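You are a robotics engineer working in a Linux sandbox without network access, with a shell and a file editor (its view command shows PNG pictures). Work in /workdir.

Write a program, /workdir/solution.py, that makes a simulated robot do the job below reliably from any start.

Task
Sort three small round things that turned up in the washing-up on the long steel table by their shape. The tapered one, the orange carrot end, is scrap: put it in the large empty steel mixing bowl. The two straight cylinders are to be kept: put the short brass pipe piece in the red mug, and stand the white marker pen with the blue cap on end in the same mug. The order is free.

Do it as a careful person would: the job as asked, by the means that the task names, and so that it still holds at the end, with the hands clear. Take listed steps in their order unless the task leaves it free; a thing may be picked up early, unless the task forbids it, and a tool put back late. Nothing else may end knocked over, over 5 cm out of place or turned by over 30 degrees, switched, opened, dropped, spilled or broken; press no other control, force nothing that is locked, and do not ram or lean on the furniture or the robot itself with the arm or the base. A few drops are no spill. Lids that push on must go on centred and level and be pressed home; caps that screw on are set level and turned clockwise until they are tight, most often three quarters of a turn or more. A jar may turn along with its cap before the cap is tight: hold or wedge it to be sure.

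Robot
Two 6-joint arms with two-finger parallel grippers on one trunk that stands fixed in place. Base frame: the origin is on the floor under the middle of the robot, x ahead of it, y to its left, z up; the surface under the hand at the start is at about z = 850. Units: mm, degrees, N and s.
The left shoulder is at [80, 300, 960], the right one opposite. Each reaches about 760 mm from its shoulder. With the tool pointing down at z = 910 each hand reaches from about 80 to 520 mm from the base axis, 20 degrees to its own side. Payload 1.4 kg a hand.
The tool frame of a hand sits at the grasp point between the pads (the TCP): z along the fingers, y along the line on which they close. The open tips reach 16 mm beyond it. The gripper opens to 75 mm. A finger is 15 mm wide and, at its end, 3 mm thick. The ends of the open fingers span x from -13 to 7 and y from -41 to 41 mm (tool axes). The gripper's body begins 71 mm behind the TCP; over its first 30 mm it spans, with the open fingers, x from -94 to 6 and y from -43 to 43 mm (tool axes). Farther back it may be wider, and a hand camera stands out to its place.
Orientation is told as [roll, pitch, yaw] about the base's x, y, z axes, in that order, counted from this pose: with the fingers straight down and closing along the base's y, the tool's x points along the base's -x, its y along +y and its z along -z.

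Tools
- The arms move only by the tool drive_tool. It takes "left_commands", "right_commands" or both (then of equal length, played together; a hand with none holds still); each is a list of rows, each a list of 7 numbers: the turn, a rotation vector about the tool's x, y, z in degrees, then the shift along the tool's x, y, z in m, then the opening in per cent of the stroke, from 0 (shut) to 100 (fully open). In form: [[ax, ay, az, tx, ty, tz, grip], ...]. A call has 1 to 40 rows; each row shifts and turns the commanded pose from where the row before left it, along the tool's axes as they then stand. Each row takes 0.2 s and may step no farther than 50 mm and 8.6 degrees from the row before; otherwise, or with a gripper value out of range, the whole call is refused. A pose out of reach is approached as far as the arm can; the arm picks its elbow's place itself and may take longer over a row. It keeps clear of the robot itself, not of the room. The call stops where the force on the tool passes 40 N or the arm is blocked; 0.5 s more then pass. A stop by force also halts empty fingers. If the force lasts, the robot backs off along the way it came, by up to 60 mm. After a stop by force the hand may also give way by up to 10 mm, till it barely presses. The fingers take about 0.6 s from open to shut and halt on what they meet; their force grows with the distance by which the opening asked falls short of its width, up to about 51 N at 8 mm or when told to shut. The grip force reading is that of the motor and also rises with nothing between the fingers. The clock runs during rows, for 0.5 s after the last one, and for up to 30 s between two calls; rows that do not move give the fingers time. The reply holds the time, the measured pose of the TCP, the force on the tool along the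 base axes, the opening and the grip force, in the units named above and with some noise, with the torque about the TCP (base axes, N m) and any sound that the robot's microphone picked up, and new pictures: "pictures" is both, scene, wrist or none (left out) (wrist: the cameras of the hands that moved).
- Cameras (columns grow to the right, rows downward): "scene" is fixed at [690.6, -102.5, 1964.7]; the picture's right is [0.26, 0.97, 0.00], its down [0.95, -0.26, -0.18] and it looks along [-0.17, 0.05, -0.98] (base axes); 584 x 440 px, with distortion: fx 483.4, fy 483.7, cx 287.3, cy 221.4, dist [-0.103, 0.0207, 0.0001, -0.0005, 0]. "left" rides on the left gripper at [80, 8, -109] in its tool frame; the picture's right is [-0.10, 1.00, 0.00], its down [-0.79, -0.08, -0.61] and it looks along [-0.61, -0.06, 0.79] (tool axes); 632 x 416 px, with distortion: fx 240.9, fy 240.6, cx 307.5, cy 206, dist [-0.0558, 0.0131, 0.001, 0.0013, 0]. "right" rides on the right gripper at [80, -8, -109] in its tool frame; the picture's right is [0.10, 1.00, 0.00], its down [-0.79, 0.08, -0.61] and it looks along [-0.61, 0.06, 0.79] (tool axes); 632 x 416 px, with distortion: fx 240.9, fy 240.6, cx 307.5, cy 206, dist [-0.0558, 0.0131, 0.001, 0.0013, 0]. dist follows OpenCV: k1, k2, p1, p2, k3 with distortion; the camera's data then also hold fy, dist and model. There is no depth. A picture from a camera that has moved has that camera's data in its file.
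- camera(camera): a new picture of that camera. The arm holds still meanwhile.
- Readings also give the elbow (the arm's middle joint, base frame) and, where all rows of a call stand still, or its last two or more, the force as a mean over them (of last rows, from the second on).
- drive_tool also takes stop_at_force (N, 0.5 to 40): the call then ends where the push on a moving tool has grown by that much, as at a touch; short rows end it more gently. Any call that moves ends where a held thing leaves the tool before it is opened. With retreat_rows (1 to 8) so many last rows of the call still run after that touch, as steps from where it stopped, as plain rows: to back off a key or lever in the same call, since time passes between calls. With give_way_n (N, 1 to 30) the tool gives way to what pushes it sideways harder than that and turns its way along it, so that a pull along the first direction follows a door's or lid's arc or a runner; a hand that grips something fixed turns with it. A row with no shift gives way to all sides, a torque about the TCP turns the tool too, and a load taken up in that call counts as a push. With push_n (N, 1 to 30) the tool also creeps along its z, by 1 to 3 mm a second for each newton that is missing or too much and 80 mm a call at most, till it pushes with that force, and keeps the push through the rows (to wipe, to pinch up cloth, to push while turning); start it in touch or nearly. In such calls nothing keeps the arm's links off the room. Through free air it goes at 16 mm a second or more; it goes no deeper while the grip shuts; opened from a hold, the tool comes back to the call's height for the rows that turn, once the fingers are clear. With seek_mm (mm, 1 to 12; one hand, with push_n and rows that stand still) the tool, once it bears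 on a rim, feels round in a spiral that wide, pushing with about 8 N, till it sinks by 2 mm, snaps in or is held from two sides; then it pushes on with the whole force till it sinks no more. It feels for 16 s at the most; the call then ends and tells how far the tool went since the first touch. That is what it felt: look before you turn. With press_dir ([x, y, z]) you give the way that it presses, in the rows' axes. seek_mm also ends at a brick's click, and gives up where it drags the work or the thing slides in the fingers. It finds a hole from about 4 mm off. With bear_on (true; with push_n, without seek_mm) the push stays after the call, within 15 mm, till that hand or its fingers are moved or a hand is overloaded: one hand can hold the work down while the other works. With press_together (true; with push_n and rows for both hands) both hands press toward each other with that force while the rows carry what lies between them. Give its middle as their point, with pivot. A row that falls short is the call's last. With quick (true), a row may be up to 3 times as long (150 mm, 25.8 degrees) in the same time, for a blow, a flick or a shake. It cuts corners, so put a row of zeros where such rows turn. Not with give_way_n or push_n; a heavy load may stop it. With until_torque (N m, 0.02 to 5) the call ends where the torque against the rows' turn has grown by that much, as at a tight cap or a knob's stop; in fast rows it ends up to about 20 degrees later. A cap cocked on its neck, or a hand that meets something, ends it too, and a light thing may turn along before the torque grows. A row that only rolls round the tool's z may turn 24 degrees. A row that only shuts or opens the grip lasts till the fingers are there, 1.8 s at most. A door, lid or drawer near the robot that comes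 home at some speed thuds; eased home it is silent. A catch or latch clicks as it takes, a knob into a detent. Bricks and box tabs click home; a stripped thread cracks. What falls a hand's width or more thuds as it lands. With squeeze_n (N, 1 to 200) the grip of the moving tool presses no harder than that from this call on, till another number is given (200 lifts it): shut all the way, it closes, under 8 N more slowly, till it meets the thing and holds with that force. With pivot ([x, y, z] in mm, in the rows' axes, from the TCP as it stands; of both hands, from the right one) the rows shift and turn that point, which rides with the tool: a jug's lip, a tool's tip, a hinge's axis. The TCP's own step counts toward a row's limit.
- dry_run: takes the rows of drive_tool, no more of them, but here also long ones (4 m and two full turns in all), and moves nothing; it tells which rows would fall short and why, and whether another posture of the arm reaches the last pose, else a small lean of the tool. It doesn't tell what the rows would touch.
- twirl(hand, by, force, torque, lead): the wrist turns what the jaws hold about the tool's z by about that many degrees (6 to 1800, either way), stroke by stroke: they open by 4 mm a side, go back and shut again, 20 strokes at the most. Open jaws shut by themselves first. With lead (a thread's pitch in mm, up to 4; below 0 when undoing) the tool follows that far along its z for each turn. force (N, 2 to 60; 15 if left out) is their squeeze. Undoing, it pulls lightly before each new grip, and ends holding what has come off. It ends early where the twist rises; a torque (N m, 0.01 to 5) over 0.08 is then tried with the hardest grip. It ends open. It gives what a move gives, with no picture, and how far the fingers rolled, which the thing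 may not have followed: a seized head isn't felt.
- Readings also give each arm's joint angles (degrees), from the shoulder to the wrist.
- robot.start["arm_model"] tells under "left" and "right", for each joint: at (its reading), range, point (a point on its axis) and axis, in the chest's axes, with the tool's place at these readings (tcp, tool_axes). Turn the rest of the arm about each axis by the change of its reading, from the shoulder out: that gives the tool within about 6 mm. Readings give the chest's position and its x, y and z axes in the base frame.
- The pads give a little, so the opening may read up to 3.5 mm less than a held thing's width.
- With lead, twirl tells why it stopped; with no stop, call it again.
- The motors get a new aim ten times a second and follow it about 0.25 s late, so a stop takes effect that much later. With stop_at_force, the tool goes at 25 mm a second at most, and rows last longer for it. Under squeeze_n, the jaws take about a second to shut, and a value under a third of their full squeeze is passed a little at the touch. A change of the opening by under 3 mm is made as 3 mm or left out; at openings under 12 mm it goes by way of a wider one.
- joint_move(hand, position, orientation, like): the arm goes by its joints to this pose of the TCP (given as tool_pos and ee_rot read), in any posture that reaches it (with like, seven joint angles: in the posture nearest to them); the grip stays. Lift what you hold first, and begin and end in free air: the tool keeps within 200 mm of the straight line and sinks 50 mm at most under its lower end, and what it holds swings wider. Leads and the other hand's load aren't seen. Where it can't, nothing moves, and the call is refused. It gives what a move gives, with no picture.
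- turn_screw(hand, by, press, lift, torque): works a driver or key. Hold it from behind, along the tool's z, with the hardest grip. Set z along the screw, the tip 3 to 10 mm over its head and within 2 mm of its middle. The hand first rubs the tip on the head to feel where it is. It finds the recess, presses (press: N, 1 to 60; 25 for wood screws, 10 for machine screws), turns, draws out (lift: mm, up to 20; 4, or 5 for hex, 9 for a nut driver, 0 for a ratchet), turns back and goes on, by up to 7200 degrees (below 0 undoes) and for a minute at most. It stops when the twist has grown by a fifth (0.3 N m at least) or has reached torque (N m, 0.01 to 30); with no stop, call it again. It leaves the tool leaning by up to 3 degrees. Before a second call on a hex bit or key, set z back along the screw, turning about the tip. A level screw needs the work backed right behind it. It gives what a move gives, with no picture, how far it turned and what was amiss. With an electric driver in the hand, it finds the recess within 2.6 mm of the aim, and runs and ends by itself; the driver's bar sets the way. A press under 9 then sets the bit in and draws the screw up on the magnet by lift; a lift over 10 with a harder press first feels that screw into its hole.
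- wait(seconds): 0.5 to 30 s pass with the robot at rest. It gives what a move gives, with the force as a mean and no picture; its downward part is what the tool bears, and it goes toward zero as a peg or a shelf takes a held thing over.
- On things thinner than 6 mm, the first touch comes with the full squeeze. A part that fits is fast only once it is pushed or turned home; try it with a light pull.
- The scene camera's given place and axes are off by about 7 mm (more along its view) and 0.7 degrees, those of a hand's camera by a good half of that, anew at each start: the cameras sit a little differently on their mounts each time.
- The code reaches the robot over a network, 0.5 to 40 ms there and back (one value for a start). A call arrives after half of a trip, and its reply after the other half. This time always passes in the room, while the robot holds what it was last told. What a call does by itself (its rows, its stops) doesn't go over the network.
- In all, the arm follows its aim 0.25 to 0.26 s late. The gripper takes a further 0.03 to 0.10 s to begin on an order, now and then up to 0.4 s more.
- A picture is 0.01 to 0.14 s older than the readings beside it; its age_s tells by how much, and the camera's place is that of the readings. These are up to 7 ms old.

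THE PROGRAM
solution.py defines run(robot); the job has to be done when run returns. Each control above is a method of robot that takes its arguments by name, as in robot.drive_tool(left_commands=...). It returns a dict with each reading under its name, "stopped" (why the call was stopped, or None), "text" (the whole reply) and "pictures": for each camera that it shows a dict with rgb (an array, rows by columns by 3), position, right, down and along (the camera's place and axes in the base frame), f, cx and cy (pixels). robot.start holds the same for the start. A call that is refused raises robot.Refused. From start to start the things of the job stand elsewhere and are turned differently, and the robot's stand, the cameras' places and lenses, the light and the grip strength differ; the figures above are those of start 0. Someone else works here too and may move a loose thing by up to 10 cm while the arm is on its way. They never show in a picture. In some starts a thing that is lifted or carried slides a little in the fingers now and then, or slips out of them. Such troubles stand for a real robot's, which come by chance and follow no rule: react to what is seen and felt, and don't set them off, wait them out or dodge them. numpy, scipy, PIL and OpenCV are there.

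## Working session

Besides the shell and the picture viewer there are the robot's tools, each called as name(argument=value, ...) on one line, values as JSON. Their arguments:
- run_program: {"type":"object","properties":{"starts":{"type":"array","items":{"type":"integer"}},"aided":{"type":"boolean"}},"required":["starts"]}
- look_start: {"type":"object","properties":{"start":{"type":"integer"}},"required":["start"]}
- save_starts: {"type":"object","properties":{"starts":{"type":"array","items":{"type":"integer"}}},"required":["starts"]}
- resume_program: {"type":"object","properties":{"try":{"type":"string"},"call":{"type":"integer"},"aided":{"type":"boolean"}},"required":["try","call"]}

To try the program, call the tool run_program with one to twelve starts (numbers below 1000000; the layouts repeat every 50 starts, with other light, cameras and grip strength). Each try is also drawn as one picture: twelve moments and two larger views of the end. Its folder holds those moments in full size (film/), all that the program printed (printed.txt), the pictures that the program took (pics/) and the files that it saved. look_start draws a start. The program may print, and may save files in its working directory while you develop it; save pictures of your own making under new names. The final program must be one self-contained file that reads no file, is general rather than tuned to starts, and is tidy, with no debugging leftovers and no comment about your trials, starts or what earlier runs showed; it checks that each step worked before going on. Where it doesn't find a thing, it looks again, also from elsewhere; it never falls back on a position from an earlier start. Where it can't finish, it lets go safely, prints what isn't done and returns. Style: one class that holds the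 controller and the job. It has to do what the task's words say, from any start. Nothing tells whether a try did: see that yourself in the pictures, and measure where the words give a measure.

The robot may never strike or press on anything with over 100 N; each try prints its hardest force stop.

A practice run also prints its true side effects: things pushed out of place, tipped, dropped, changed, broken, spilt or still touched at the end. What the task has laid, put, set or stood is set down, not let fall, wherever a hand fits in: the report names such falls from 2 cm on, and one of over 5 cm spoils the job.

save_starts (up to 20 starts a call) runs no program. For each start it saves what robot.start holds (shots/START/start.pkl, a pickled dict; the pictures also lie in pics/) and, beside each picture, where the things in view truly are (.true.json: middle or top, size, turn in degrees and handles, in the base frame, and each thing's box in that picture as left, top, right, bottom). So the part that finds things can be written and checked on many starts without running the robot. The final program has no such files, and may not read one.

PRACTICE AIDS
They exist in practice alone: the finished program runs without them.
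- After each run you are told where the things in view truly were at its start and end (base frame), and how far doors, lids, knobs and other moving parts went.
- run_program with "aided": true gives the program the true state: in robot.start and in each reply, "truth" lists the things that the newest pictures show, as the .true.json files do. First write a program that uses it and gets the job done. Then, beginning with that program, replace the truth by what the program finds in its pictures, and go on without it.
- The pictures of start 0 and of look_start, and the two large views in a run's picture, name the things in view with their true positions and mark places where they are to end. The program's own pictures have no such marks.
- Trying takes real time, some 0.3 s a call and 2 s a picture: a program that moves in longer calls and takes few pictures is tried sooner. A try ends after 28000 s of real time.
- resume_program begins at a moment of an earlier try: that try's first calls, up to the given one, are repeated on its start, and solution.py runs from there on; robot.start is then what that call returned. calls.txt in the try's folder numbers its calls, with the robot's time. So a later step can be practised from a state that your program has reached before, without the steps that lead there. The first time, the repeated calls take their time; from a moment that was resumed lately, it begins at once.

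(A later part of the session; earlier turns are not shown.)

```bash
cd /workdir/dev; cat p1.py
```

```text
"""Put the carrot end in the mixing bowl, and the brass pipe piece and the marker pen in the red mug.

Things are found by matching their outlines in the pictures. One Kalman filter holds their
places together with the errors of the arms' readings and of the scene camera. Grasps, set-downs
and paths are chosen by testing a model of the hand against a model of the table's contents.
Units are mm and degrees, in the base frame unless said otherwise.
"""
from contextlib import suppress
from functools import cache, partial

import cv2
import numpy as np
from scipy.spatial import ConvexHull
from scipy.spatial.transform import Rotation

ACROSS, UP = np.array([0.0, 1.0, 0.0]), np.array([0.0, 0.0, 1.0])
HANDS = ("left", "right")
SIDE = {"left": 1.0, "right": -1.0}
OTHER = {"left": "right", "right": "left"}

# Arm. Joints are counted alike for both arms: swing, shoulder, elbow, wrist pitch, yaw and roll.
UPPER_ARM, FOREARM, FOREARM_BEND, WRIST_LINK = 264.0, 252.2, 13.76, 74.0
WRIST_IN_TOOL = np.array([-44.0, 0.0, -166.3])
TOOL_DOWN = np.diag([-1.0, 1.0, -1.0])
JOINT_LOW = np.array([-100.0, -70.0, 27.0, -82.0, -80.0, -111.0])
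JOINT_HIGH = np.array([100.0, 105.0, 165.0, 83.0, 80.0, 111.0])
MID_POSTURE = np.array([-20.0, 35.0, 65.0, 45.0, 0.0, 0.0])
FRICTION_LAG = np.array([0.2, 0.65, 0.35, 0.35, 0.28, 0.25])
MOST_BIAS = np.array([10.0, 10.0, 14.0, 2.0, 2.0, 2.0])
PARKED = np.array([35.0, -24.0, 115.5, 13.5, 0.0, 0.0])
LINK_SPHERES = np.array([[2, 2, 0, 0], [0, 4, 0, 0], [0, 3, 1, 0], [0, 2, 2, 0], [0, 1, 3, 0], [0, 0, 4, 0],
                         [0, 0, 2, 2]]) / 4
LINK_RADIUS, STROKE = 40.0, 75.0

# Hand, in the tool frame; a finger's y counts from its gripping face.
FINGER_OUTLINE = np.array([[8.3, 18.0, -43.0], [7.9, 6.65, -15.0], [7.55, 2.0, 12.75], [5.6, 0.0, 14.4],
                           [-4.5, 0.0, 13.7], [-17.5, 0.0, -1.5], [-38.0, 1.1, -24.7]])
FINGER_FRONT = np.array([[7.5, 15.0], [9.0, -58.0]])
FINGER_BACK = np.array([[2.0, 16.0], [-4.5, 14.5], [-17.5, -1.0], [-42.0, -26.0], [-62.0, -39.0], [-90.0, -47.0]])
FINGER_THICKNESS = ([-63.0, -15.0, 13.0], [26.0, 6.7, 3.0])
PAD = np.array([1.0, 0.0, 9.0])
HAND_MIDDLE, HAND_RADIUS = np.array([-10.0, 0.0, -90.0]), 125.0
CAMERA_IN_TOOL = {"left": np.array([80.0, 7.8, -110.8]), "right": np.array([80.0, -7.8, -110.8])}

# Room. The crates stand a fixed way behind the table's front edge.
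TABLE, FREE_DEPTH, CRATE_TOP, MUG_FLOOR, BOWL_FLOOR = 850.0, 260.0, 1190.0, 857.0, 853.0
MUG_WALL = np.array([[34.0, 850.0], [37.1, 940.0]])
BOWL_WALL = np.array([[100.0, 850.0], [122.0, 858.0], [138.0, 875.0], [153.0, 905.0], [171.0, 960.0], [183.0, 964.0]])

# Things, as parts turned about their axis: (colour, [(height, radius), ...]).
SHAPES = {
    "mug": [("red", [(-44.5, 35.4), (-41.2, 36.1), (45.3, 39.2), (47.0, 37.2)]), ("hole", [(45.6, 35.2)])],
    "pen": [("blue", [(19.0, 10.5), (58.1, 10.6)]), ("white", [(-65.7, 9.5), (17.1, 9.5)]),
            ("white", [(58.1, 8.4), (65.5, 7.8)])],
    "carrot": [("orange", [(-15.5, 14.4), (-9.4, 15.6), (-1.7, 15.9), (17.3, 13.6)])],
    "pipe": [("brass", [(-20.5, 10.4), (19.7, 10.6)]), ("brass", [(-3.6, 14.8), (2.5, 14.8)]),
             ("hole", [(19.4, 7.2)])],
}
HALF_LENGTH = {"mug": 46.0, "pen": 66.5, "carrot": 17.0, "pipe": 20.0}
RADIUS = {"mug": 39.0, "pen": 11.0, "carrot": 16.5, "pipe": 15.0}
LYING_HEIGHT = {"pen": 10.0, "carrot": 15.5, "pipe": 13.5}
SQUEEZE = {"pen": 30.0, "carrot": 12.0, "pipe": 45.0}
GRIP_WIDTH = {"pen": (13.0, 28.0), "carrot": (22.0, 37.0), "pipe": (15.0, 33.0)}
GOALS = {"pipe": "mug", "carrot": "bowl", "pen": "mug"}

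# Plans. A clearance counts as enough from SAFE on and earns no more than ROOMY. A load is best
# carried over a LANE of the table, counted from its front edge, where it could be picked up again.
SAFE, ROOMY, TRAVEL_CLEARANCE, LANE = 6.0, 18.0, 30.0, (90.0, 130.0)
AZIMUTHS = np.arange(-150.0, 151.0, 6.0)
MOST_ROUNDS, MOST_SETBACKS = 36, 12

# Filter state. Per arm: joint offsets, joint scale errors, a shift in the base frame, a shift in
# the tool frame, and a passing shift and turn. Then the scene camera's shift and turn, and each
# thing's x, y and yaw.
ARM_SPREAD = np.array([1.0, 1.5, 1.5, 3.0, 3.0, 3.0] + [1.2] * 6 + [10.0] * 3 + [2.5] * 3 + [1.2] * 3 + [0.35] * 3)
SCENE_SPREAD = np.array([5.0, 5.0, 8.0, 0.5, 0.5, 0.5])
NEW_THING_SPREAD = np.array([15.0, 15.0, 12.0])
SLOTS = {"left": np.arange(24), "right": np.arange(24, 48), "scene": np.arange(48, 54),
         **{name: np.arange(54 + 3 * i, 57 + 3 * i) for i, name in enumerate(SHAPES)}}
MATCHED = 0.3


# ---------------------------------------------------------------- geometry

def unit(v):
    return v / np.maximum(np.linalg.norm(v, axis=-1, keepdims=True), 1e-12)


def ramp(value, zero, one):
    return np.clip((value - zero) / (one - zero), 0.0, 1.0)


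def turn(vector):
    return Rotation.from_rotvec(vector, degrees=True).as_matrix()


def turn_between(first, second):
    """Rotation vector, in the base frame, that takes the first axes to the second."""
    return Rotation.from_matrix(second @ np.swapaxes(first, -1, -2)).as_rotvec(degrees=True)


def heading(angle):
    angle = np.radians(angle)
    return np.stack([np.cos(angle), np.sin(angle), np.zeros_like(angle)], -1)


def bearing(v):
    return np.degrees(np.arctan2(v[..., 1], v[..., 0]))


def grid(*ranges):
    return np.stack(np.meshgrid(*ranges, indexing="ij"), -1).reshape(-1, len(ranges)).astype(float)


def tool_axes(azimuth, tilt):
    """Tool axes with the jaws level and the fingers tilted from straight down towards azimuth."""
    ahead, tilt = heading(azimuth), np.radians(tilt)[..., None]
    x, z = -np.cos(tilt) * ahead - np.sin(tilt) * UP, np.sin(tilt) * ahead - np.cos(tilt) * UP
    return np.stack([x, np.cross(z, x), z], -1)


def axes_about(axis):
    x = unit(np.cross(ACROSS if abs(axis[1]) < 0.7 else UP, axis))
    return np.column_stack([x, np.cross(axis, x), axis])


def rings(profile, count=32):
    circle = heading(np.arange(count) * 360.0 / count)
    return np.vstack([radius * circle + height * UP for height, radius in profile])


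def resample(line, step):
    """Evenly spaced points along a polyline, with both of its ends."""
    length = np.r_[0.0, np.cumsum(np.linalg.norm(np.diff(line, axis=0), axis=1))]
    at = np.linspace(0.0, length[-1], int(np.ceil(length[-1] / step)) + 1)
    return np.column_stack([np.interp(at, length, column) for column in line.T])


def ends_of(name, centre, axis):
    return centre + np.outer([-1, 1], HALF_LENGTH[name] * axis)


def cylinder_gap(points, centre, axis, half_length, radius):
    offset = points - centre
    along = offset @ axis
    end = np.abs(along) - half_length
    side = np.sqrt(np.maximum(np.einsum("...i,...i", offset, offset) - along ** 2, 0.0)) - radius
    return np.minimum(np.maximum(end, side), 0.0) + np.hypot(np.maximum(end, 0.0), np.maximum(side, 0.0))


def wall_gap(points, middle, profile):
    """Distance to the wall of a vessel, given as (radius, z) points about an upright axis."""
    radius, z = np.hypot(points[..., 0] - middle[0], points[..., 1] - middle[1]), points[..., 2]
    gap = np.inf
    for start, step in zip(profile, np.diff(profile, axis=0)):
        t = np.clip(((radius - start[0]) * step[0] + (z - start[1]) * step[1]) / (step @ step), 0.0, 1.0)
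        gap = np.minimum(gap, np.hypot(radius - start[0] - t * step[0], z - start[1] - t * step[1]))
    return gap - 2.1


def hand_model(opening):
    """Spheres (x, y, z, radius) in the tool frame that stand for the fingers, body and camera."""
    edges = np.vstack([resample(FINGER_FRONT, 4.0), resample(FINGER_BACK, 5.0)])
    outer = np.vstack([edges, [[-4, 0], [-8, -14], [-8, -30], [-22, -22], [-22, -40], [-42, -45]]])
    inner = edges[edges[:, 1] > -20][::2]
    finger = np.vstack([np.column_stack([outer[:, 0], np.interp(outer[:, 1], *FINGER_THICKNESS), outer[:, 1]]),
                        np.column_stack([inner[:, 0], np.zeros(len(inner)), inner[:, 1]])]) + [0, opening / 2, 0]
    fingers = np.vstack([finger, finger * [1, -1, 1]])
    width = max(32.0, opening / 2 + 14)
    plate = grid(np.linspace(-82, -3, 5), np.linspace(-width, width, 5), [-70], [14])
    motor = grid([-44], [0], [-105, -135, -165], [38])
    camera = [[0, 0, -110, 12], [22, 0, -110, 12], [44, 0, -110, 12], [62, 0, -110, 14], [80, -8, -110, 21],
              [80, 8, -110, 21]]
    return np.vstack([np.column_stack([fingers, np.zeros(len(fingers))]), plate, motor, camera])


def load_model(name, centre, axis):
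    """Points on a held thing, in the form of hand_model."""
    profile = [ring for colour, part in SHAPES[name] if colour != "hole" for ring in resample(np.array(part), 16.0)]
    points = rings(profile, 8) @ axes_about(axis).T + centre
    return np.column_stack([points, np.zeros(len(points))])


def make_hold(name, upright, tilt, shift):
    """A thing's centre and axis in the tool frame when gripped so far above or beyond its centre."""
    axes = tool_axes(0.0, np.float64(tilt))
    if upright:
        pad = np.array([2.0, 0.0, 8.0] if name == "pipe" else [0.0, 0.0, 3.0])
        return pad - shift * axes[2], axes[2]
    lowest_tip = ((hand_model(0.0)[:40, :3] - PAD) @ axes[2]).min()
    return PAD - shift * axes[0] - max(0.0, 3.0 - lowest_tip - LYING_HEIGHT[name]) * axes[2], axes[0]


def deepest_in_mug(model, centre):
    """How far ahead of the mug's axis a load's centre goes, and how high, to get lowest; model is in room axes."""
    options = grid(np.arange(0.0, 21.0, 2.0), [0.0], np.arange(0.0, 60.0, 2.0))
    points = model[:, :3] - [centre[0], centre[1], model[:, 2].min() - MUG_FLOOR] + options[:, None]
    gap = (wall_gap(points, (0.0, 0.0), MUG_WALL) - model[:, 3]).min(1).reshape(11, -1)
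    gap = np.minimum.accumulate(gap[:, ::-1], axis=1)[:, ::-1].ravel()
    return options[np.argmin(options[:, 2] - 0.1 * options[:, 0] + 100 * np.maximum(3.0 - gap, 0.0))]


# ---------------------------------------------------------------- kinematics

def arm_base(hand):
    return np.array([60.0, 300.0 * SIDE[hand], 960.0])


def arm_direction(swing, elevation):
    elevation = np.radians(elevation)[..., None]
    return np.cos(elevation) * heading(swing) + np.sin(elevation) * UP


def arm_line(hand, joints):
    """The places of the shoulder, the elbow and the two wrist joints."""
    swing, shoulder, elbow, pitch = np.moveaxis(joints, -1, 0)[:4]
    links = [20.0 * heading(swing), UPPER_ARM * arm_direction(swing, 90 - shoulder),
             FOREARM * arm_direction(swing, 90 - shoulder - elbow + FOREARM_BEND),
             WRIST_LINK * arm_direction(swing, 90 - shoulder - elbow - pitch)]
    return arm_base(hand) + np.cumsum(np.stack(links, -2), -2)


def forward(hand, joints):
    swing, shoulder, elbow, pitch, yaw, roll = np.moveaxis(joints, -1, 0)
    link = 90 - shoulder - elbow - pitch
    yaw, roll = np.radians(yaw)[..., None], np.radians(roll)[..., None]
    z = np.cos(yaw) * arm_direction(swing, link) + np.sin(yaw) * heading(swing + 90)
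    under = arm_direction(swing, link - 90)
    x = np.cos(roll) * under + np.sin(roll) * np.cross(z, under)
    axes = np.stack([x, np.cross(z, x), z], -1)
    return arm_line(hand, joints)[..., 3, :] - axes @ WRIST_IN_TOOL, axes


def inverse(hand, position, axes):
    """Joints for a tool pose, elbow up; out of reach gives a straight arm."""
    wrist = position + axes @ WRIST_IN_TOOL - arm_base(hand)
    swing, z = bearing(wrist), axes[..., 2]
    link = np.arctan2(z[..., 2], (z * heading(swing)).sum(-1))
    out = np.hypot(wrist[..., 0], wrist[..., 1]) - 20.0 - WRIST_LINK * np.cos(link)
    rise = wrist[..., 2] - WRIST_LINK * np.sin(link)
    span = np.hypot(out, rise)
    upper = np.arctan2(rise, out) + np.arccos(
        np.clip((UPPER_ARM ** 2 + span ** 2 - FOREARM ** 2) / (2 * UPPER_ARM * span), -1.0, 1.0))
    fore = np.degrees(np.arctan2(rise - UPPER_ARM * np.sin(upper), out - UPPER_ARM * np.cos(upper))) - FOREARM_BEND
    upper, link = np.degrees(upper), np.degrees(link)
    over = arm_direction(swing, link + 90)
    yaw = np.degrees(np.arcsin(np.clip((z * heading(swing + 90)).sum(-1), -1.0, 1.0)))
    roll = np.degrees(np.arctan2((axes[..., 1] * over).sum(-1), -(axes[..., 0] * over).sum(-1)))
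    return np.stack([swing, 90 - upper, upper - fore, fore - link, yaw, roll], -1)


def joint_margins(joints):
    return np.minimum(joints - JOINT_LOW, JOINT_HIGH - joints)


def jacobian(function, x, indices=None):
    value = function(x)
    result = np.zeros((len(value), len(x)))
    for i in range(len(x)) if indices is None else indices:
        result[:, i] = (function(x + 0.01 * (np.arange(len(x)) == i)) - value) / 0.01
    return value, result


def adjust(residual, weights, start, prior, covariance, indices=None, tolerance=1.0):
    """Robust Kalman update, iterated from start. Returns the new estimate and its covariance."""
    information, x = np.linalg.inv(covariance), start
    for _ in range(3):
        value, slope = jacobian(residual, x, indices)
        weight = weights / (1 + (value / tolerance) ** 2)
        total = information + slope.T @ (weight[:, None] * slope)
        x = x - np.linalg.solve(total, slope.T @ (weight * value) + information @ (x - prior))
    return x, np.linalg.inv(total)


# ---------------------------------------------------------------- pictures

def project(camera, points):
    local = (points - camera["position"]) @ camera["axes"]
    depth = np.maximum(local[..., 2], 1.0)
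    x, y = np.clip(local[..., 0] / depth, -2.0, 2.0), np.clip(local[..., 1] / depth, -2.0, 2.0)
    k1, k2, p1, p2, k3 = camera["dist"]
    r2 = x * x + y * y
    radial = 1 + r2 * (k1 + r2 * (k2 + r2 * k3))
    return np.stack([camera["f"] * (x * radial + 2 * p1 * x * y + p2 * (r2 + 2 * x * x)) + camera["cx"],
                     camera["fy"] * (y * radial + p1 * (r2 + 2 * y * y) + 2 * p2 * x * y) + camera["cy"]], -1)


def back_project(camera, pixels, height):
    """Where the pixels' rays meet the level plane at this height; far away if they don't."""
    matrix = np.array([[camera["f"], 0, camera["cx"]], [0, camera["fy"], camera["cy"]], [0, 0, 1]])
    flat = cv2.undistortPoints(np.reshape(pixels, (-1, 1, 2)).astype(float), matrix, np.array(camera["dist"], float))
    rays = np.column_stack([flat[:, 0], np.ones(len(flat))]) @ camera["axes"].T
    drop = max(camera["position"][2] - height, 1.0)
    return camera["position"] + rays * (drop / np.maximum(-rays[:, 2:], 1e-4))


def in_picture(image, pixels):
    return np.all((pixels > 3) & (pixels < np.array(image.shape[1::-1]) - 4), axis=-1)


def sample(image, pixels, method=cv2.INTER_LINEAR):
    pixels = pixels.astype(np.float32)
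    return cv2.remap(image, pixels[..., 0], pixels[..., 1], method, borderMode=cv2.BORDER_REPLICATE)


def likeness(rgb, colour):
    """How well pixels have the named colour, from 0 to 1."""
    red, green, blue = np.moveaxis(rgb, -1, 0)
    top = rgb.max(-1)
    saturation = (top - rgb.min(-1)) / (np.abs(top) + 12)
    if colour == "white":
        return ramp(saturation, 0.3, 0.15) * ramp(top, 60, 120)
    middle, width, least = {"red": (-2, 12, 0.15), "orange": (20, 12, 0.35), "brass": (46, 20, 0.15),
                            "blue": (-126, 20, 0.3)}[colour]
    hue = np.degrees(np.arctan2(1.732 * (green - blue), 2 * red - green - blue))
    return ramp(saturation, least, least + 0.2) * ramp(np.abs(hue - middle), 1.25 * width, 0.75 * width)


def make_view(picture):
    """A picture with a map of each colour's strength and the gradients of those maps."""
    rgb = picture["rgb"].astype(np.float32)
    chroma = rgb.max(-1) - rgb.min(-1)
    maps = {colour: likeness(rgb, colour) * chroma for colour in ("red", "orange", "brass", "blue")}
    maps.update(white=rgb.mean(-1), hole=-rgb[..., 0], dark=-100 * np.log(rgb.mean(-1) + 15))
    slopes = {}
    for colour, strength in maps.items():
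        smooth = cv2.GaussianBlur(strength.astype(np.float32), (0, 0), 0.9)
        slopes[colour] = np.dstack([cv2.Sobel(smooth, -1, 1, 0), cv2.Sobel(smooth, -1, 0, 1)]) / 8
    lens = {key: picture[key] for key in ("f", "fy", "cx", "cy", "dist")}
    axes = Rotation.from_matrix(np.column_stack([picture["right"], picture["down"], picture["along"]])).as_matrix()
    return {"rgb": rgb, "maps": maps, "slopes": slopes,
            "camera": dict(lens, position=np.array(picture["position"], float), axes=axes)}


def normals(camera, points, tangents):
    along = unit(project(camera, points + 0.1 * tangents) - project(camera, points))
    return along[..., ::-1] * [1, -1]


def outline(camera, name, centre, axis):
    """A thing's outline as seen: per part its colour, points on it, and outward normals in the picture."""
    parts = []
    for colour, profile in SHAPES[name]:
        points = rings(profile) @ axes_about(axis).T + centre
        local = (points - camera["position"]) @ camera["axes"]
        if local[:, 2].min() < 8 or (colour == "hole" and axis @ unit(camera["position"] - points.mean(0)) < 0.15):
            continue
        flat = local[:, :2] / local[:, 2:] * camera["f"]
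        hull = cv2.convexHull(flat.astype(np.float32), returnPoints=False)[:, 0]
        parts.append((colour, points[hull], flat[hull], local[hull, 2]))
    result = []
    for colour, points, flat, depth in parts:
        length = np.r_[0.0, np.cumsum(np.linalg.norm(np.roll(flat, -1, 0) - flat, axis=1))]
        count = int(np.clip(length[-1] / 2.5, 16, 160))
        at = (np.arange(count) + 0.5) * length[-1] / count
        first = np.searchsorted(length, at) - 1
        second = (first + 1) % len(flat)
        t = ((at - length[first]) / np.diff(length)[first])[:, None]
        spots = flat[first] + t * (flat[second] - flat[first])
        t = t * depth[first, None] / (t * depth[first, None] + (1 - t) * depth[second, None])
        keep = np.ones(count, bool)
        for other_colour, _, other, _ in parts:
            if other is not flat and other_colour != "hole" and colour not in ("blue", "hole"):
                sides, offset = unit(np.roll(other, -1, 0) - other), spots[:, None] - other
                keep &= (offset[..., 0] * sides[:, 1] - offset[..., 1] * sides[:, 0]).max(1) > 0.3
        if keep.any():
            chords = (points[second] - points[first])[keep]
            on_edge = points[first][keep] + t[keep] * chords
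            result.append((colour, on_edge, normals(camera, on_edge, unit(chords))))
    return result


def edge_score(view, colour, pixels, outward):
    """From 0 to 1: how sharply the colour ends at these pixels, going outward."""
    fall = -(sample(view["slopes"][colour], pixels) * outward).sum(-1)
    fall = np.maximum(fall, -0.7 * fall if colour == "white" else 0.0)
    return fall / (fall + 10) * in_picture(view["rgb"], pixels)


def slide(view, camera, edges, radius):
    """The shift in the picture, within radius, at which an outline fits best, and its score."""
    steps = np.linspace(-radius, radius, 2 * int(np.clip(radius / 1.4, 2, 22)) + 1)
    shifts, score, count = grid(steps, steps), 0.0, 0
    for colour, points, outward in edges:
        every = max(1, len(points) // 30)
        pixels = project(camera, points[::every]) + shifts[:, None]
        score = score + edge_score(view, colour, pixels, outward[::every]).mean(1) * len(points)
        count += len(points)
    if not count:
        return np.zeros(2), 0.0
    best = np.argmax(score * (1 - 0.08 * (shifts ** 2).sum(1) / radius ** 2))
    return shifts[best], score[best] / count


def find_edges(view, colour, pixels, outward, reach):
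    """Along each normal, how far off the edge of that colour lies, and how clear it is."""
    steps = np.arange(-reach - 2.5, reach + 2.6, 0.5)
    lines = pixels[:, None] + steps[:, None] * outward[:, None]
    across = 0.8 * (outward[:, ::-1] * [1, -1])[:, None]
    rgb = sum(sample(view["rgb"], lines + side * across, cv2.INTER_CUBIC) for side in (-1, 0, 1)) / 3
    change = (np.linalg.norm(rgb[:, 6:-4] - rgb[:, 4:-6], axis=-1)
              + np.linalg.norm(rgb[:, 7:-3] - rgb[:, 3:-7], axis=-1) / 2)
    if colour == "hole":
        fitting = ramp((rgb[:, 8:-2, 0] + 10) / np.maximum(rgb[:, 2:-8, 0] + 10, 1.0), 1.05, 1.4)
    else:
        like = likeness(rgb, colour)
        fitting = np.maximum(like[:, :-10], like[:, 2:-8]) * (1 - 0.75 * np.maximum(like[:, 9:-1], like[:, 10:]))
    peak = (change >= np.roll(change, 1, 1)) & (change > np.roll(change, -1, 1))
    peak[:, [0, -1]] = False
    clear, steps, row = peak * fitting * change / (change + 40), steps[5:-5], np.arange(len(pixels))
    best = np.clip((clear * np.exp(-0.5 * (steps / reach) ** 2)).argmax(1), 1, len(steps) - 2)
    before, top, after = (change[row, best + k] for k in (-1, 0, 1))
    fine = np.clip(0.5 * (before - after) / np.minimum(before - 2 * top + after, -1e-6), -0.5, 0.5)
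    return steps[best] + 0.5 * fine, clear[row, best]


def behind_hand(eye, points, opening):
    """Which points the hand hides from its own camera; all in the tool frame."""
    rays = points - eye
    hidden = (rays[:, 0] < 0) & (eye[2] + rays[:, 2] * (12 - eye[0]) / np.minimum(rays[:, 0], -1e-6) < -50)
    finger = np.vstack([grid([-6, 9], [0, 4], [16]), grid([-72, 10], [0, 27], [-60])]) + [0, opening / 2, 0]
    for side in (-1, 1):
        faces = ConvexHull(finger * [1, side, 1]).equations
        rate = rays @ faces[:, :3].T
        t = -(faces[:, :3] @ eye + faces[:, 3]) / np.where(np.abs(rate) < 1e-9, 1e-9, rate)
        hidden |= np.where(rate < 0, t, 0.0).max(1) < np.where(rate > 0, t, 1.0).min(1)
    return hidden
```

```bash
cd /workdir/dev; cat p2.py
```

```text
class Sorter:
    """The controller and the job."""

    def __init__(self, robot):
        self.robot = robot
        self.reading = robot.start
        self.random = np.random.default_rng(0)
        self.command = {hand: self.read_pose(hand) for hand in HANDS}
        self.grip = dict.fromkeys(HANDS, 100.0)
        self.bias = {hand: np.zeros(6) for hand in HANDS}
        self.way_out = {}
        self.mount = {}
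        self.state = np.zeros(66)
        self.covariance = np.diag(np.r_[ARM_SPREAD, ARM_SPREAD, SCENE_SPREAD, np.tile(NEW_THING_SPREAD, 4)] ** 2)
        self.last_look = {}
        self.pitch = {}
        self.handle = 0.0
        self.bowl = None
        self.front_pixel = None
        self.front = None
        self.scene = None
        self.held = None
        self.in_mug = {}
        self.setbacks = 0
        for hand in HANDS:
            self.bound_arm_error(hand)

    # ------------------------------------------------------------ the model of the arms

    def read_pose(self, hand):
        axes = Rotation.from_euler("xyz", self.reading[hand + "_ee_rot"], degrees=True).as_matrix() @ TOOL_DOWN
        return np.array(self.reading[hand + "_tool_pos"], float), axes

    def joints(self, hand):
        return inverse(hand, *self.read_pose(hand))

    def opening(self, hand):
        return self.reading[hand + "_opening"]

    def true_pose(self, hand, joints=None, state=None):
        """Where the tool truly is at these joint readings."""
        joints = self.joints(hand) if joints is None else joints
        error = (self.state if state is None else state)[SLOTS[hand]]
        middle = MID_POSTURE * [SIDE[hand], 1, 1, 1, 1, 1]
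        position, axes = forward(hand, joints + error[:6] + error[6:12] * (joints - middle) / 60)
        return position + error[12:15] + axes @ error[15:18] + error[18:21], turn(error[21:]) @ axes

    def joints_for(self, hand, position, axes):
        """The joint readings at which the tool truly has this pose."""
        error = self.state[SLOTS[hand]]
        middle = MID_POSTURE * [SIDE[hand], 1, 1, 1, 1, 1]
        axes = turn(-error[21:]) @ axes
        joints = inverse(hand, position - error[12:15] - axes @ error[15:18] - error[18:21], axes)
        readings = (joints - error[:6] + error[6:12] * middle / 60) / (1 + error[6:12] / 60)
        readings[..., 2] = np.where(joints[..., 2] < FOREARM_BEND + 1, FOREARM_BEND, readings[..., 2])
        return readings

    def body(self, hand, joints, model):
        """Centres and radii of spheres for a model in the tool frame and for the arm's links."""
        position, axes = self.true_pose(hand, joints)
        points = position[..., None, :] + model[:, :3] @ np.swapaxes(axes, -1, -2)
        return (np.concatenate([points, LINK_SPHERES @ arm_line(hand, joints)], -2),
                np.r_[model[:, 3], np.full(len(LINK_SPHERES), LINK_RADIUS)])

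    def bound_arm_error(self, hand):
        """Tell the filter that the readings are good to some millimetres at the fingertips."""
        joints = MID_POSTURE * [SIDE[hand], 1, 1, 1, 1, 1]
        self.state, self.covariance = adjust(
            lambda state: self.true_pose(hand, joints, state)[0] - forward(hand, joints)[0],
            np.full(3, 1 / 6.0 ** 2), self.state, self.state, self.covariance, SLOTS[hand])

    # ------------------------------------------------------------ seeing

    def picture(self, eye):
        return make_view(self.robot.camera(camera=eye)["pictures"][eye])

    def camera(self, eye, view, state=None):
        state = self.state if state is None else state
        given = view["camera"]
        if eye == "scene":
            error = state[SLOTS[eye]]
            return dict(given, position=given["position"] + error[:3], axes=turn(error[3:]) @ given["axes"])
        position, axes = self.true_pose(eye, state=state)
        mount = self.mount[eye]
        return dict(mount, position=position + axes @ mount["position"], axes=axes @ mount["axes"])

    def calibrate_mount(self, hand):
        """Find where the hand's camera sits from the outline of the fingers at two openings."""
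        line = resample(FINGER_OUTLINE, 2.5)
        middles, tangents = (line[1:] + line[:-1]) / 2, unit(np.diff(line, axis=0))
        shots = []
        for opening in (35.0, STROKE):
            self.set_opening(hand, opening)
            shots.append((self.picture(hand), self.opening(hand)))
        given = shots[0][0]["camera"]
        mount = dict(given, position=CAMERA_IN_TOOL[hand], axes=self.read_pose(hand)[1].T @ given["axes"])
        for steps in (np.arange(-13.0, 13.1, 1.0), np.arange(-1.6, 1.7, 0.2)):
            shifts, score = grid(steps, steps, steps), 0.0
            for view, opening in shots:
                for side in (-1, 1):
                    points = (middles + [0, opening / 2, 0]) * [1, side, 1]
                    outward = -side * normals(mount, points, tangents * [1, side, 1])
                    score = score + edge_score(view, "dark", project(mount, points - shifts[:, None]), outward).mean(1)
            mount["position"] = mount["position"] + shifts[np.argmax(score)]
        self.mount[hand] = mount

    def pose(self, name, place=None, pitch=None):
        """Centre and axis of a thing at rest, from its x, y and yaw and its axis' pitch."""
        x, y, yaw = self.state[SLOTS[name]] if place is None else place
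        pitch = self.pitch[name] if pitch is None else pitch
        height = HALF_LENGTH[name] if pitch else LYING_HEIGHT[name]
        return np.array([x, y, TABLE + height]), np.sign(pitch) * UP if pitch else heading(yaw)

    def held_pose(self):
        position, axes = self.true_pose(self.held["hand"])
        return position + axes @ self.held["centre"], axes @ self.held["axis"]

    def unhidden(self, eye, view, camera, name, edges):
        """The stretches of a thing's outline that are in the picture, hidden by nothing known and not in shadow."""
        holder = self.held["hand"] if self.held and self.held["name"] == name else None
        blockers = [gap for key, gap in self.obstacles().items() if key not in (name, "table", "surroundings")]
        if self.held and not holder:
            load, size = self.held_pose(), self.held["name"]
            blockers.append(lambda points: cylinder_gap(points, *load, HALF_LENGTH[size], RADIUS[size]))
        arms = [self.body(hand, self.joints(hand), hand_model(self.opening(hand))) for hand in HANDS if hand != eye]
        result = []
        for colour, points, outward in edges:
            keep = in_picture(view["rgb"], project(camera, points))
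            length = np.linalg.norm(camera["position"] - points, axis=1)[:, None, None]
            sight = unit(camera["position"] - points)[:, None]
            rays = points[:, None] + sight * np.minimum(length, 320.0) * np.linspace(0.02, 0.95, 70)[:, None]
            for gap in blockers:
                keep &= gap(rays).min(1) > 0.5
            for spheres, radii in arms:
                offset = spheres - points[:, None]
                nearest = np.clip((offset * sight).sum(-1, keepdims=True), 0.0, length) * sight
                keep &= (np.linalg.norm(offset - nearest, axis=-1) - radii).min(1) > 8.0
            if eye != "scene":
                mount = self.mount[eye]
                in_tool = (points - camera["position"]) @ camera["axes"] @ mount["axes"].T + mount["position"]
                keep &= ~behind_hand(mount["position"], in_tool, self.opening(eye) + 2 * (holder == eye))
                if holder == eye and colour == "white":
                    keep &= np.linalg.norm(in_tool - PAD, axis=1) > 28.0
            if keep.any():
                result.append((colour, points[keep], outward[keep]))
        return result

    def fit(self, eye, view, layout, start, prior, covariance, indices=None, reaches=(3.0, 2.0), shift=0.0):
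        """Fit outlines to a picture. layout(x) gives the camera and each thing's centre and axis.

        Returns x, its covariance, and for each thing the share of its outline that lies on edges.
        """
        x, updated, support = start, covariance, {}
        for reach in reaches:
            camera, poses = layout(x)
            marks, weights = [], []
            for name, (centre, axis) in poses.items():
                hits = []
                for colour, points, outward in self.unhidden(eye, view, camera, name,
                                                             outline(camera, name, centre, axis)):
                    pixels = project(camera, points) + shift
                    offset, clear = find_edges(view, colour, pixels, outward, reach)
                    along = (points - centre) @ axis
                    marks.append((name, along[:, None], points - centre - along[:, None] * axis,
                                  pixels + offset[:, None] * outward, outward))
                    weights.append(clear / 4)
                    hits.append(ramp(clear, 0.05, 0.3) * ramp(np.abs(offset), 1.8, 0.8))
                support[name] = np.concatenate(hits).mean() if hits else 0.0
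            if not marks:
                break

            def residual(guess):
                lens, places = layout(guess)
                return np.concatenate([
                    ((project(lens, places[key][0] + along * places[key][1] + radial) - target) * outward).sum(1)
                    for key, along, radial, target, outward in marks])

            tolerance = max(0.3 * reach, np.linalg.norm(shift))
            x, updated = adjust(residual, np.concatenate(weights), x, prior, covariance, indices, tolerance)
            shift = 0.0
        return x, updated, support

    def fit_state(self, eye, view, names, prior, **options):
        def layout(state):
            return self.camera(eye, view, state), {name: self.pose(name, state[SLOTS[name]]) for name in names}

        indices = np.concatenate([SLOTS[key] for key in [eye, *names]])
        self.state, self.covariance, support = self.fit(eye, view, layout, self.state, *prior, indices, **options)
        return support

    def guesses(self, name, view, camera):
        """Places (x, y, yaw) and pitches at which a thing might be, from where its colour shows."""
        strength = view["maps"][SHAPES[name][0][0]]
        rows, columns = np.nonzero(strength > 22)
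        if not len(rows):
            return []
        spots = back_project(camera, np.column_stack([columns, rows]), TABLE + LYING_HEIGHT.get(name, 46.0))
        depth = spots[:, 0] - self.front
        keep = (depth > -25) & (depth < FREE_DEPTH - (20 if name == "pipe" else -15))
        keep &= (spots[:, 1] > self.bowl[1] - BOWL_WALL[-1, 0]) & (spots[:, 1] < 520)
        if name in self.pitch:
            keep &= np.linalg.norm(spots - self.pose(name)[0], axis=1) < 130 + HALF_LENGTH[name]
        if name != "mug" and "mug" in self.pitch:
            keep &= np.linalg.norm(spots[:, :2] - self.pose("mug")[0][:2], axis=1) > 40
        spots, mass, seeds = spots[keep, :2], strength[rows, columns][keep] ** 2, []
        size = max(RADIUS[name], 20.0)
        while len(spots) and len(seeds) < 6:
            cell = np.unique(np.floor(spots / size), axis=0, return_inverse=True)[1].ravel()
            seed = spots[cell == np.argmax(np.bincount(cell, mass))].mean(0)
            for _ in range(3):
                near = np.linalg.norm(spots - seed, axis=1) < 1.3 * size
                seed = np.average(spots[near], axis=0, weights=mass[near])
            seeds.append(seed)
            spots, mass = spots[~near], mass[~near]
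        attitudes = {"mug": [(0, 90)], "pen": [(yaw, 0) for yaw in range(0, 360, 10)],
                     "pipe": [(0, 90)] + [(yaw, 0) for yaw in range(0, 360, 30)],
                     "carrot": [(0, 90)] + [(yaw, 0) for yaw in range(0, 360, 30)]}[name]
        lever = 38.0 if name == "pen" else 0.0
        return [(np.r_[seed - lever * heading(float(yaw))[:2], yaw], pitch)
                for seed in seeds for yaw, pitch in attitudes]

    def search(self, name, eye, view):
        """The best match for a thing anywhere in a picture, as (support, place, pitch), or None."""
        camera, ranked = self.camera(eye, view), []
        for place, pitch in self.guesses(name, view, camera):
            centre, axis = self.pose(name, place, pitch)
            radius = max(0.7 * RADIUS[name], 9.0) * camera["f"] / np.linalg.norm(centre - camera["position"])
            shift, score = slide(view, camera, outline(camera, name, centre, axis), radius)
            place = np.r_[back_project(camera, project(camera, centre) + shift, centre[2])[0, :2], place[2]]
            ranked.append((score, place, pitch))
        ranked.sort(key=lambda entry: -entry[0])
        best = None
        for score, place, pitch in [r for r in ranked if r[2]][:3] + [r for r in ranked if not r[2]][:3]:
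            if score < 0.5 * MATCHED:
                continue
            place, _, support = self.fit(eye, view, lambda x: (camera, {name: self.pose(name, x, pitch)}), place,
                                         place, np.diag(NEW_THING_SPREAD ** 2), reaches=(5.0, 3.0, 2.0, 2.0))
            share, score, _ = self.match(name, eye, view, self.pose(name, place, pitch), 1.0)
            support = support[name] * (1.0 if pitch or name == "pen" else 0.88)
            if share > 0.4 and score > MATCHED and support > 0.45 and (best is None or support > best[0]):
                best = (support, place, pitch)
        return best

    def match(self, name, eye, view, pose, radius):
        """The share of a thing's outline that is in sight, its score, and the shift that fits best."""
        camera = self.camera(eye, view)
        whole = outline(camera, name, *pose)
        edges = self.unhidden(eye, view, camera, name, whole)
        shift, score = slide(view, camera, edges, radius)
        return sum(len(part[1]) for part in edges) / max(sum(len(part[1]) for part in whole), 1), score, shift

    def filling(self, name, eye, view):
        """How well a thing's colour fills its outline. That tells even where its edges are lost in the dark."""
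        camera, (centre, axis) = self.camera(eye, view), self.pose(name)
        edges = [part for part in outline(camera, name, centre, axis) if part[0] == SHAPES[name][0][0]]
        inner = [(colour, points + 0.35 * (points.mean(0) - points), outward) for colour, points, outward in edges]
        fits = [likeness(sample(view["rgb"], project(camera, points[None])), colour)[0]
                for colour, points, _ in self.unhidden(eye, view, camera, name, inner)]
        return np.concatenate(fits).mean() if fits else 0.0

    def place_anew(self, name, place, pitch):
        slots = SLOTS[name]
        self.state[slots], self.pitch[name] = place, pitch
        self.covariance[slots, :] = self.covariance[:, slots] = 0.0
        self.covariance[slots, slots] = NEW_THING_SPREAD ** 2

    def age(self, eye):
        """Let the filter forget what may have changed since the last look."""
        for name in SHAPES:
            self.covariance[SLOTS[name], SLOTS[name]] += 0.3
        if eye == "scene":
            return
        joints, slots = self.joints(eye), SLOTS[eye][18:]
        keep = np.exp(-np.abs(joints - self.last_look.get(eye, joints)).sum() / 50 - 0.05)
        self.last_look[eye] = joints
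        self.state[slots] *= keep
        self.covariance[slots, :] *= keep
        self.covariance[:, slots] *= keep
        self.covariance[slots, slots] += (1 - keep ** 2) * ARM_SPREAD[18:] ** 2

    def look(self, eye, wanted=(), view=None):
        """Take a picture and update the filter. Returns the things seen and those that are gone.

        Wanted things are also searched for afresh, in case they have moved or fallen over.
        """
        view = view or self.picture(eye)
        self.age(eye)
        prior, seen, gone = (self.state.copy(), self.covariance.copy()), [], []
        for name in [name for name in SHAPES if name in self.pitch]:
            slope = jacobian(lambda x: project(self.camera(eye, view, x), self.pose(name, x[SLOTS[name]])[0]),
                             self.state, np.r_[SLOTS[eye], SLOTS[name]])[1]
            spread = np.sqrt(np.linalg.eigvalsh(slope @ self.covariance @ slope.T)[-1])
            share, score, shift = self.match(name, eye, view, self.pose(name), min(3 * spread + 4, 60.0))
            if share > 0.25 and score > MATCHED:
                seen.append(name)
                self.fit_state(eye, view, [name], (self.state, self.covariance), reaches=(4.0,), shift=shift)
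            elif share > 0.6:
                gone.append(name)
        support = self.fit_state(eye, view, seen, prior, reaches=(3.0, 2.0, 2.0))
        doubtful = [name for name in seen if support[name] < 0.35]
        if doubtful:
            seen, gone = [name for name in seen if name not in doubtful], gone + doubtful
            self.state = prior[0].copy() if not seen else self.state
            self.fit_state(eye, view, seen, prior, reaches=(3.0, 2.0))
        for name in [name for name in SHAPES if name in gone or name in wanted]:
            found = self.search(name, eye, view)
            if found and (name not in seen or found[0] > support[name] + 0.12):
                self.place_anew(name, *found[1:])
                self.fit_state(eye, view, [name], (self.state, self.covariance))
                seen.append(name)
            elif name in gone and self.filling(name, eye, view) > 0.7:
                seen.append(name)
        if self.held and self.held["hand"] == eye:
            self.measure_hold(eye, view)
        return set(seen), set(gone) - set(seen)

    def measure_hold(self, eye, view):
        """Measure how the held thing sits between the fingers.

        The hand's own camera lies in the plane in which the thing can swing, so there a swing counts only on
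        clear evidence. The other hand's camera sees it from the side.
        """
        name, own = self.held["name"], eye == self.held["hand"]
        centre, axis = self.held["grasp"] if own else (self.held["centre"], self.held["axis"])
        (position, axes), camera = self.true_pose(self.held["hand"]), self.camera(eye, view)
        pivot, normal = centre + (PAD - centre) @ axis * axis, np.cross(axis, ACROSS)

        def hold(x):
            slip, aside, dip, swing, skew = x
            turned = turn(swing * ACROSS + skew * normal)
            return pivot + turned @ (centre - pivot + slip * axis + dip * normal) + aside * ACROSS, turned @ axis

        def layout(x):
            middle, direction = hold(x)
            return camera, {name: (position + axes @ middle, axes @ direction)}

        def best_shift(x):
            edges = self.unhidden(eye, view, camera, name, outline(camera, name, *layout(x)[1][name]))
            return slide(view, camera, edges, 7.0)

        def attempt(start, spread):
            x, _, support = self.fit(eye, view, layout, start, start, np.diag(np.square(spread)),
                                     reaches=(4.0, 3.0, 2.0), shift=best_shift(start)[0])
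            return support[name], hold(x)

        loose = [4.0, 2.0, 2.0, 6.0, 1.0] if own else [5.0, 1.0, 6.0, 6.0, 0.5]
        spread, enough, lead = ([3.0, 2.0, 1.5, 0.6, 1.0], 0.45, 0.25) if own else (loose, 0.8, 0.05)
        support, pose = max((attempt(np.array([slip, 0.0, 0.0, 0.0, 0.0]), spread)
                             for slip in ((0.0, -5.0, 5.0) if own else (0.0,))), key=lambda result: result[0])
        if support < enough:
            starts = grid(np.arange(-20, 21, 5), [0], [-5, 0, 5], np.arange(-48, 49, 8), [0])
            scores = [best_shift(x)[1] - 0.001 * np.abs(x).sum() for x in starts]
            other_support, other = attempt(starts[np.argmax(scores)], loose)
            if other_support > max(support + lead, 0.55):
                support, pose, self.held["grasp"] = other_support, other, other
        if support > 0.42:
            self.held["centre"], self.held["axis"] = pose
            if not own:
                self.held["grasp"] = pose
        self.held["support"] = support

    def find_bowl(self):
        """Find the bowl's rim in the last scene picture."""
        camera, circle = self.camera("scene", self.scene), heading(np.arange(0.0, 360.0, 5.0))
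        middle = np.array([600.0, 0.0, 964.0])
        for offsets in (grid(np.arange(-180, 181, 5), np.arange(-480, 481, 5), [0]),
                        grid(np.arange(-6, 7), np.arange(-6, 7), [0])):
            pixels = project(camera, (middle + offsets)[:, None] + 184.0 * circle)
            outward = normals(camera, middle + 184.0 * circle, np.cross(UP, circle))
            fall = np.abs((sample(self.scene["slopes"]["dark"], pixels) * outward).sum(-1))
            middle = middle + offsets[np.argmax((fall / (fall + 5)).mean(1))]
        self.bowl = middle[:2]

    def find_front(self):
        """A pixel on the table's front edge. That runs under the bowl's flank, the crates' top edge behind it."""
        camera = self.camera("scene", self.scene)
        xs, score = self.bowl[0] - np.arange(BOWL_WALL[0, 0] - 18.0, BOWL_WALL[-1, 0], 2.0), 1.0
        ys = self.bowl[1] + np.arange(230.0, 600.0, 6.0)
        for offset, power in (([0.0, 0.0, TABLE], 1.0), ([FREE_DEPTH, 0.0, CRATE_TOP], 0.5)):
            strip = grid(xs, ys, [0]).reshape(len(xs), -1, 3) + offset
            shade = 100 * np.log(sample(self.scene["rgb"], project(camera, strip)) + 15)
            step = np.linalg.norm(sum(np.roll(shade, k, 0) - np.roll(shade, -k, 0) for k in range(1, 5)), axis=-1)
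            score = score * np.convolve(np.median(step, axis=1), np.ones(5), "same") ** power
        return project(camera, np.array([xs[7 + np.argmax(score[7:-7])], ys.mean(), TABLE]))

    def find_handle(self):
        """The direction of the mug's handle; one that doesn't show lies behind the mug."""
        camera, centre = self.camera("scene", self.scene), self.pose("mug")[0]
        angles = np.arange(0.0, 360.0, 4.0)
        loop = np.array([[48, 30], [56, 30], [63, 28], [68, 20], [68, 8]], float)
        points = centre + loop[:, :1] * heading(angles)[:, None] + loop[:, 1:] * UP
        aside = 13.0 * heading(angles + 90)[:, None]
        red = [sample(self.scene["maps"]["red"].astype(np.float32), project(camera, points + k * aside))
               for k in (-1, 0, 1)]
        score = np.maximum(red[1] - np.maximum(red[0], red[2]), 0.0).mean(1)
        self.handle = angles[np.argmax(score)] if score.max() > 10 else bearing(centre - camera["position"])

    def look_into_mug(self):
        """What shows inside the mug's rim in the last scene picture, and how far off its axis.

        Brass has more green than blue even in the red light there. A standing pipe's top is a ring round a dark hole.
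        """
        camera, middle = self.camera("scene", self.scene), self.pose("mug")[0]
        spots = grid(np.arange(-30.0, 31.0), np.arange(-30.0, 31.0), [0.0])
        apart, shown = np.linalg.norm(spots, axis=1), {}
        pixels = project(camera, middle + spots[apart < 30.5] + HALF_LENGTH["mug"] * UP)
        rgb = sample(self.scene["rgb"], pixels[None])[0]
        brass = (rgb[:, 1] - rgb[:, 2]) / (rgb[:, 0] + 30)
        pen = np.maximum(likeness(rgb, "white"), likeness(rgb, "blue") * ramp(np.ptp(rgb, axis=1), 15, 35)).sum()
        if np.percentile(brass, 96) > 0.085:
            tops = np.r_[middle[:2], MUG_FLOOR + 2 * HALF_LENGTH["pipe"]] + spots[apart < 21, None]
            ring, hole = (np.log(sample(self.scene["rgb"], project(camera, tops + rings([(0, radius)])))[..., 1] + 5)
                          for radius in (9.0, 3.5))
            contrast = np.percentile(ring, 25, axis=1) - hole.mean(1)
            patch = back_project(camera, pixels[brass > np.percentile(brass, 92)].mean(0), MUG_FLOOR + 25.0)
            shown["pipe"] = (tops[np.argmax(contrast), 0] if contrast.max() > 0.15 else patch[0])[:2] - middle[:2]
            self.masses = (contrast.max(), *(patch[0] - middle)[:2], *(tops[np.argmax(contrast), 0] - middle)[:2])
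        if pen > 30:
            shown["pen"] = np.zeros(2)
        return shown
```

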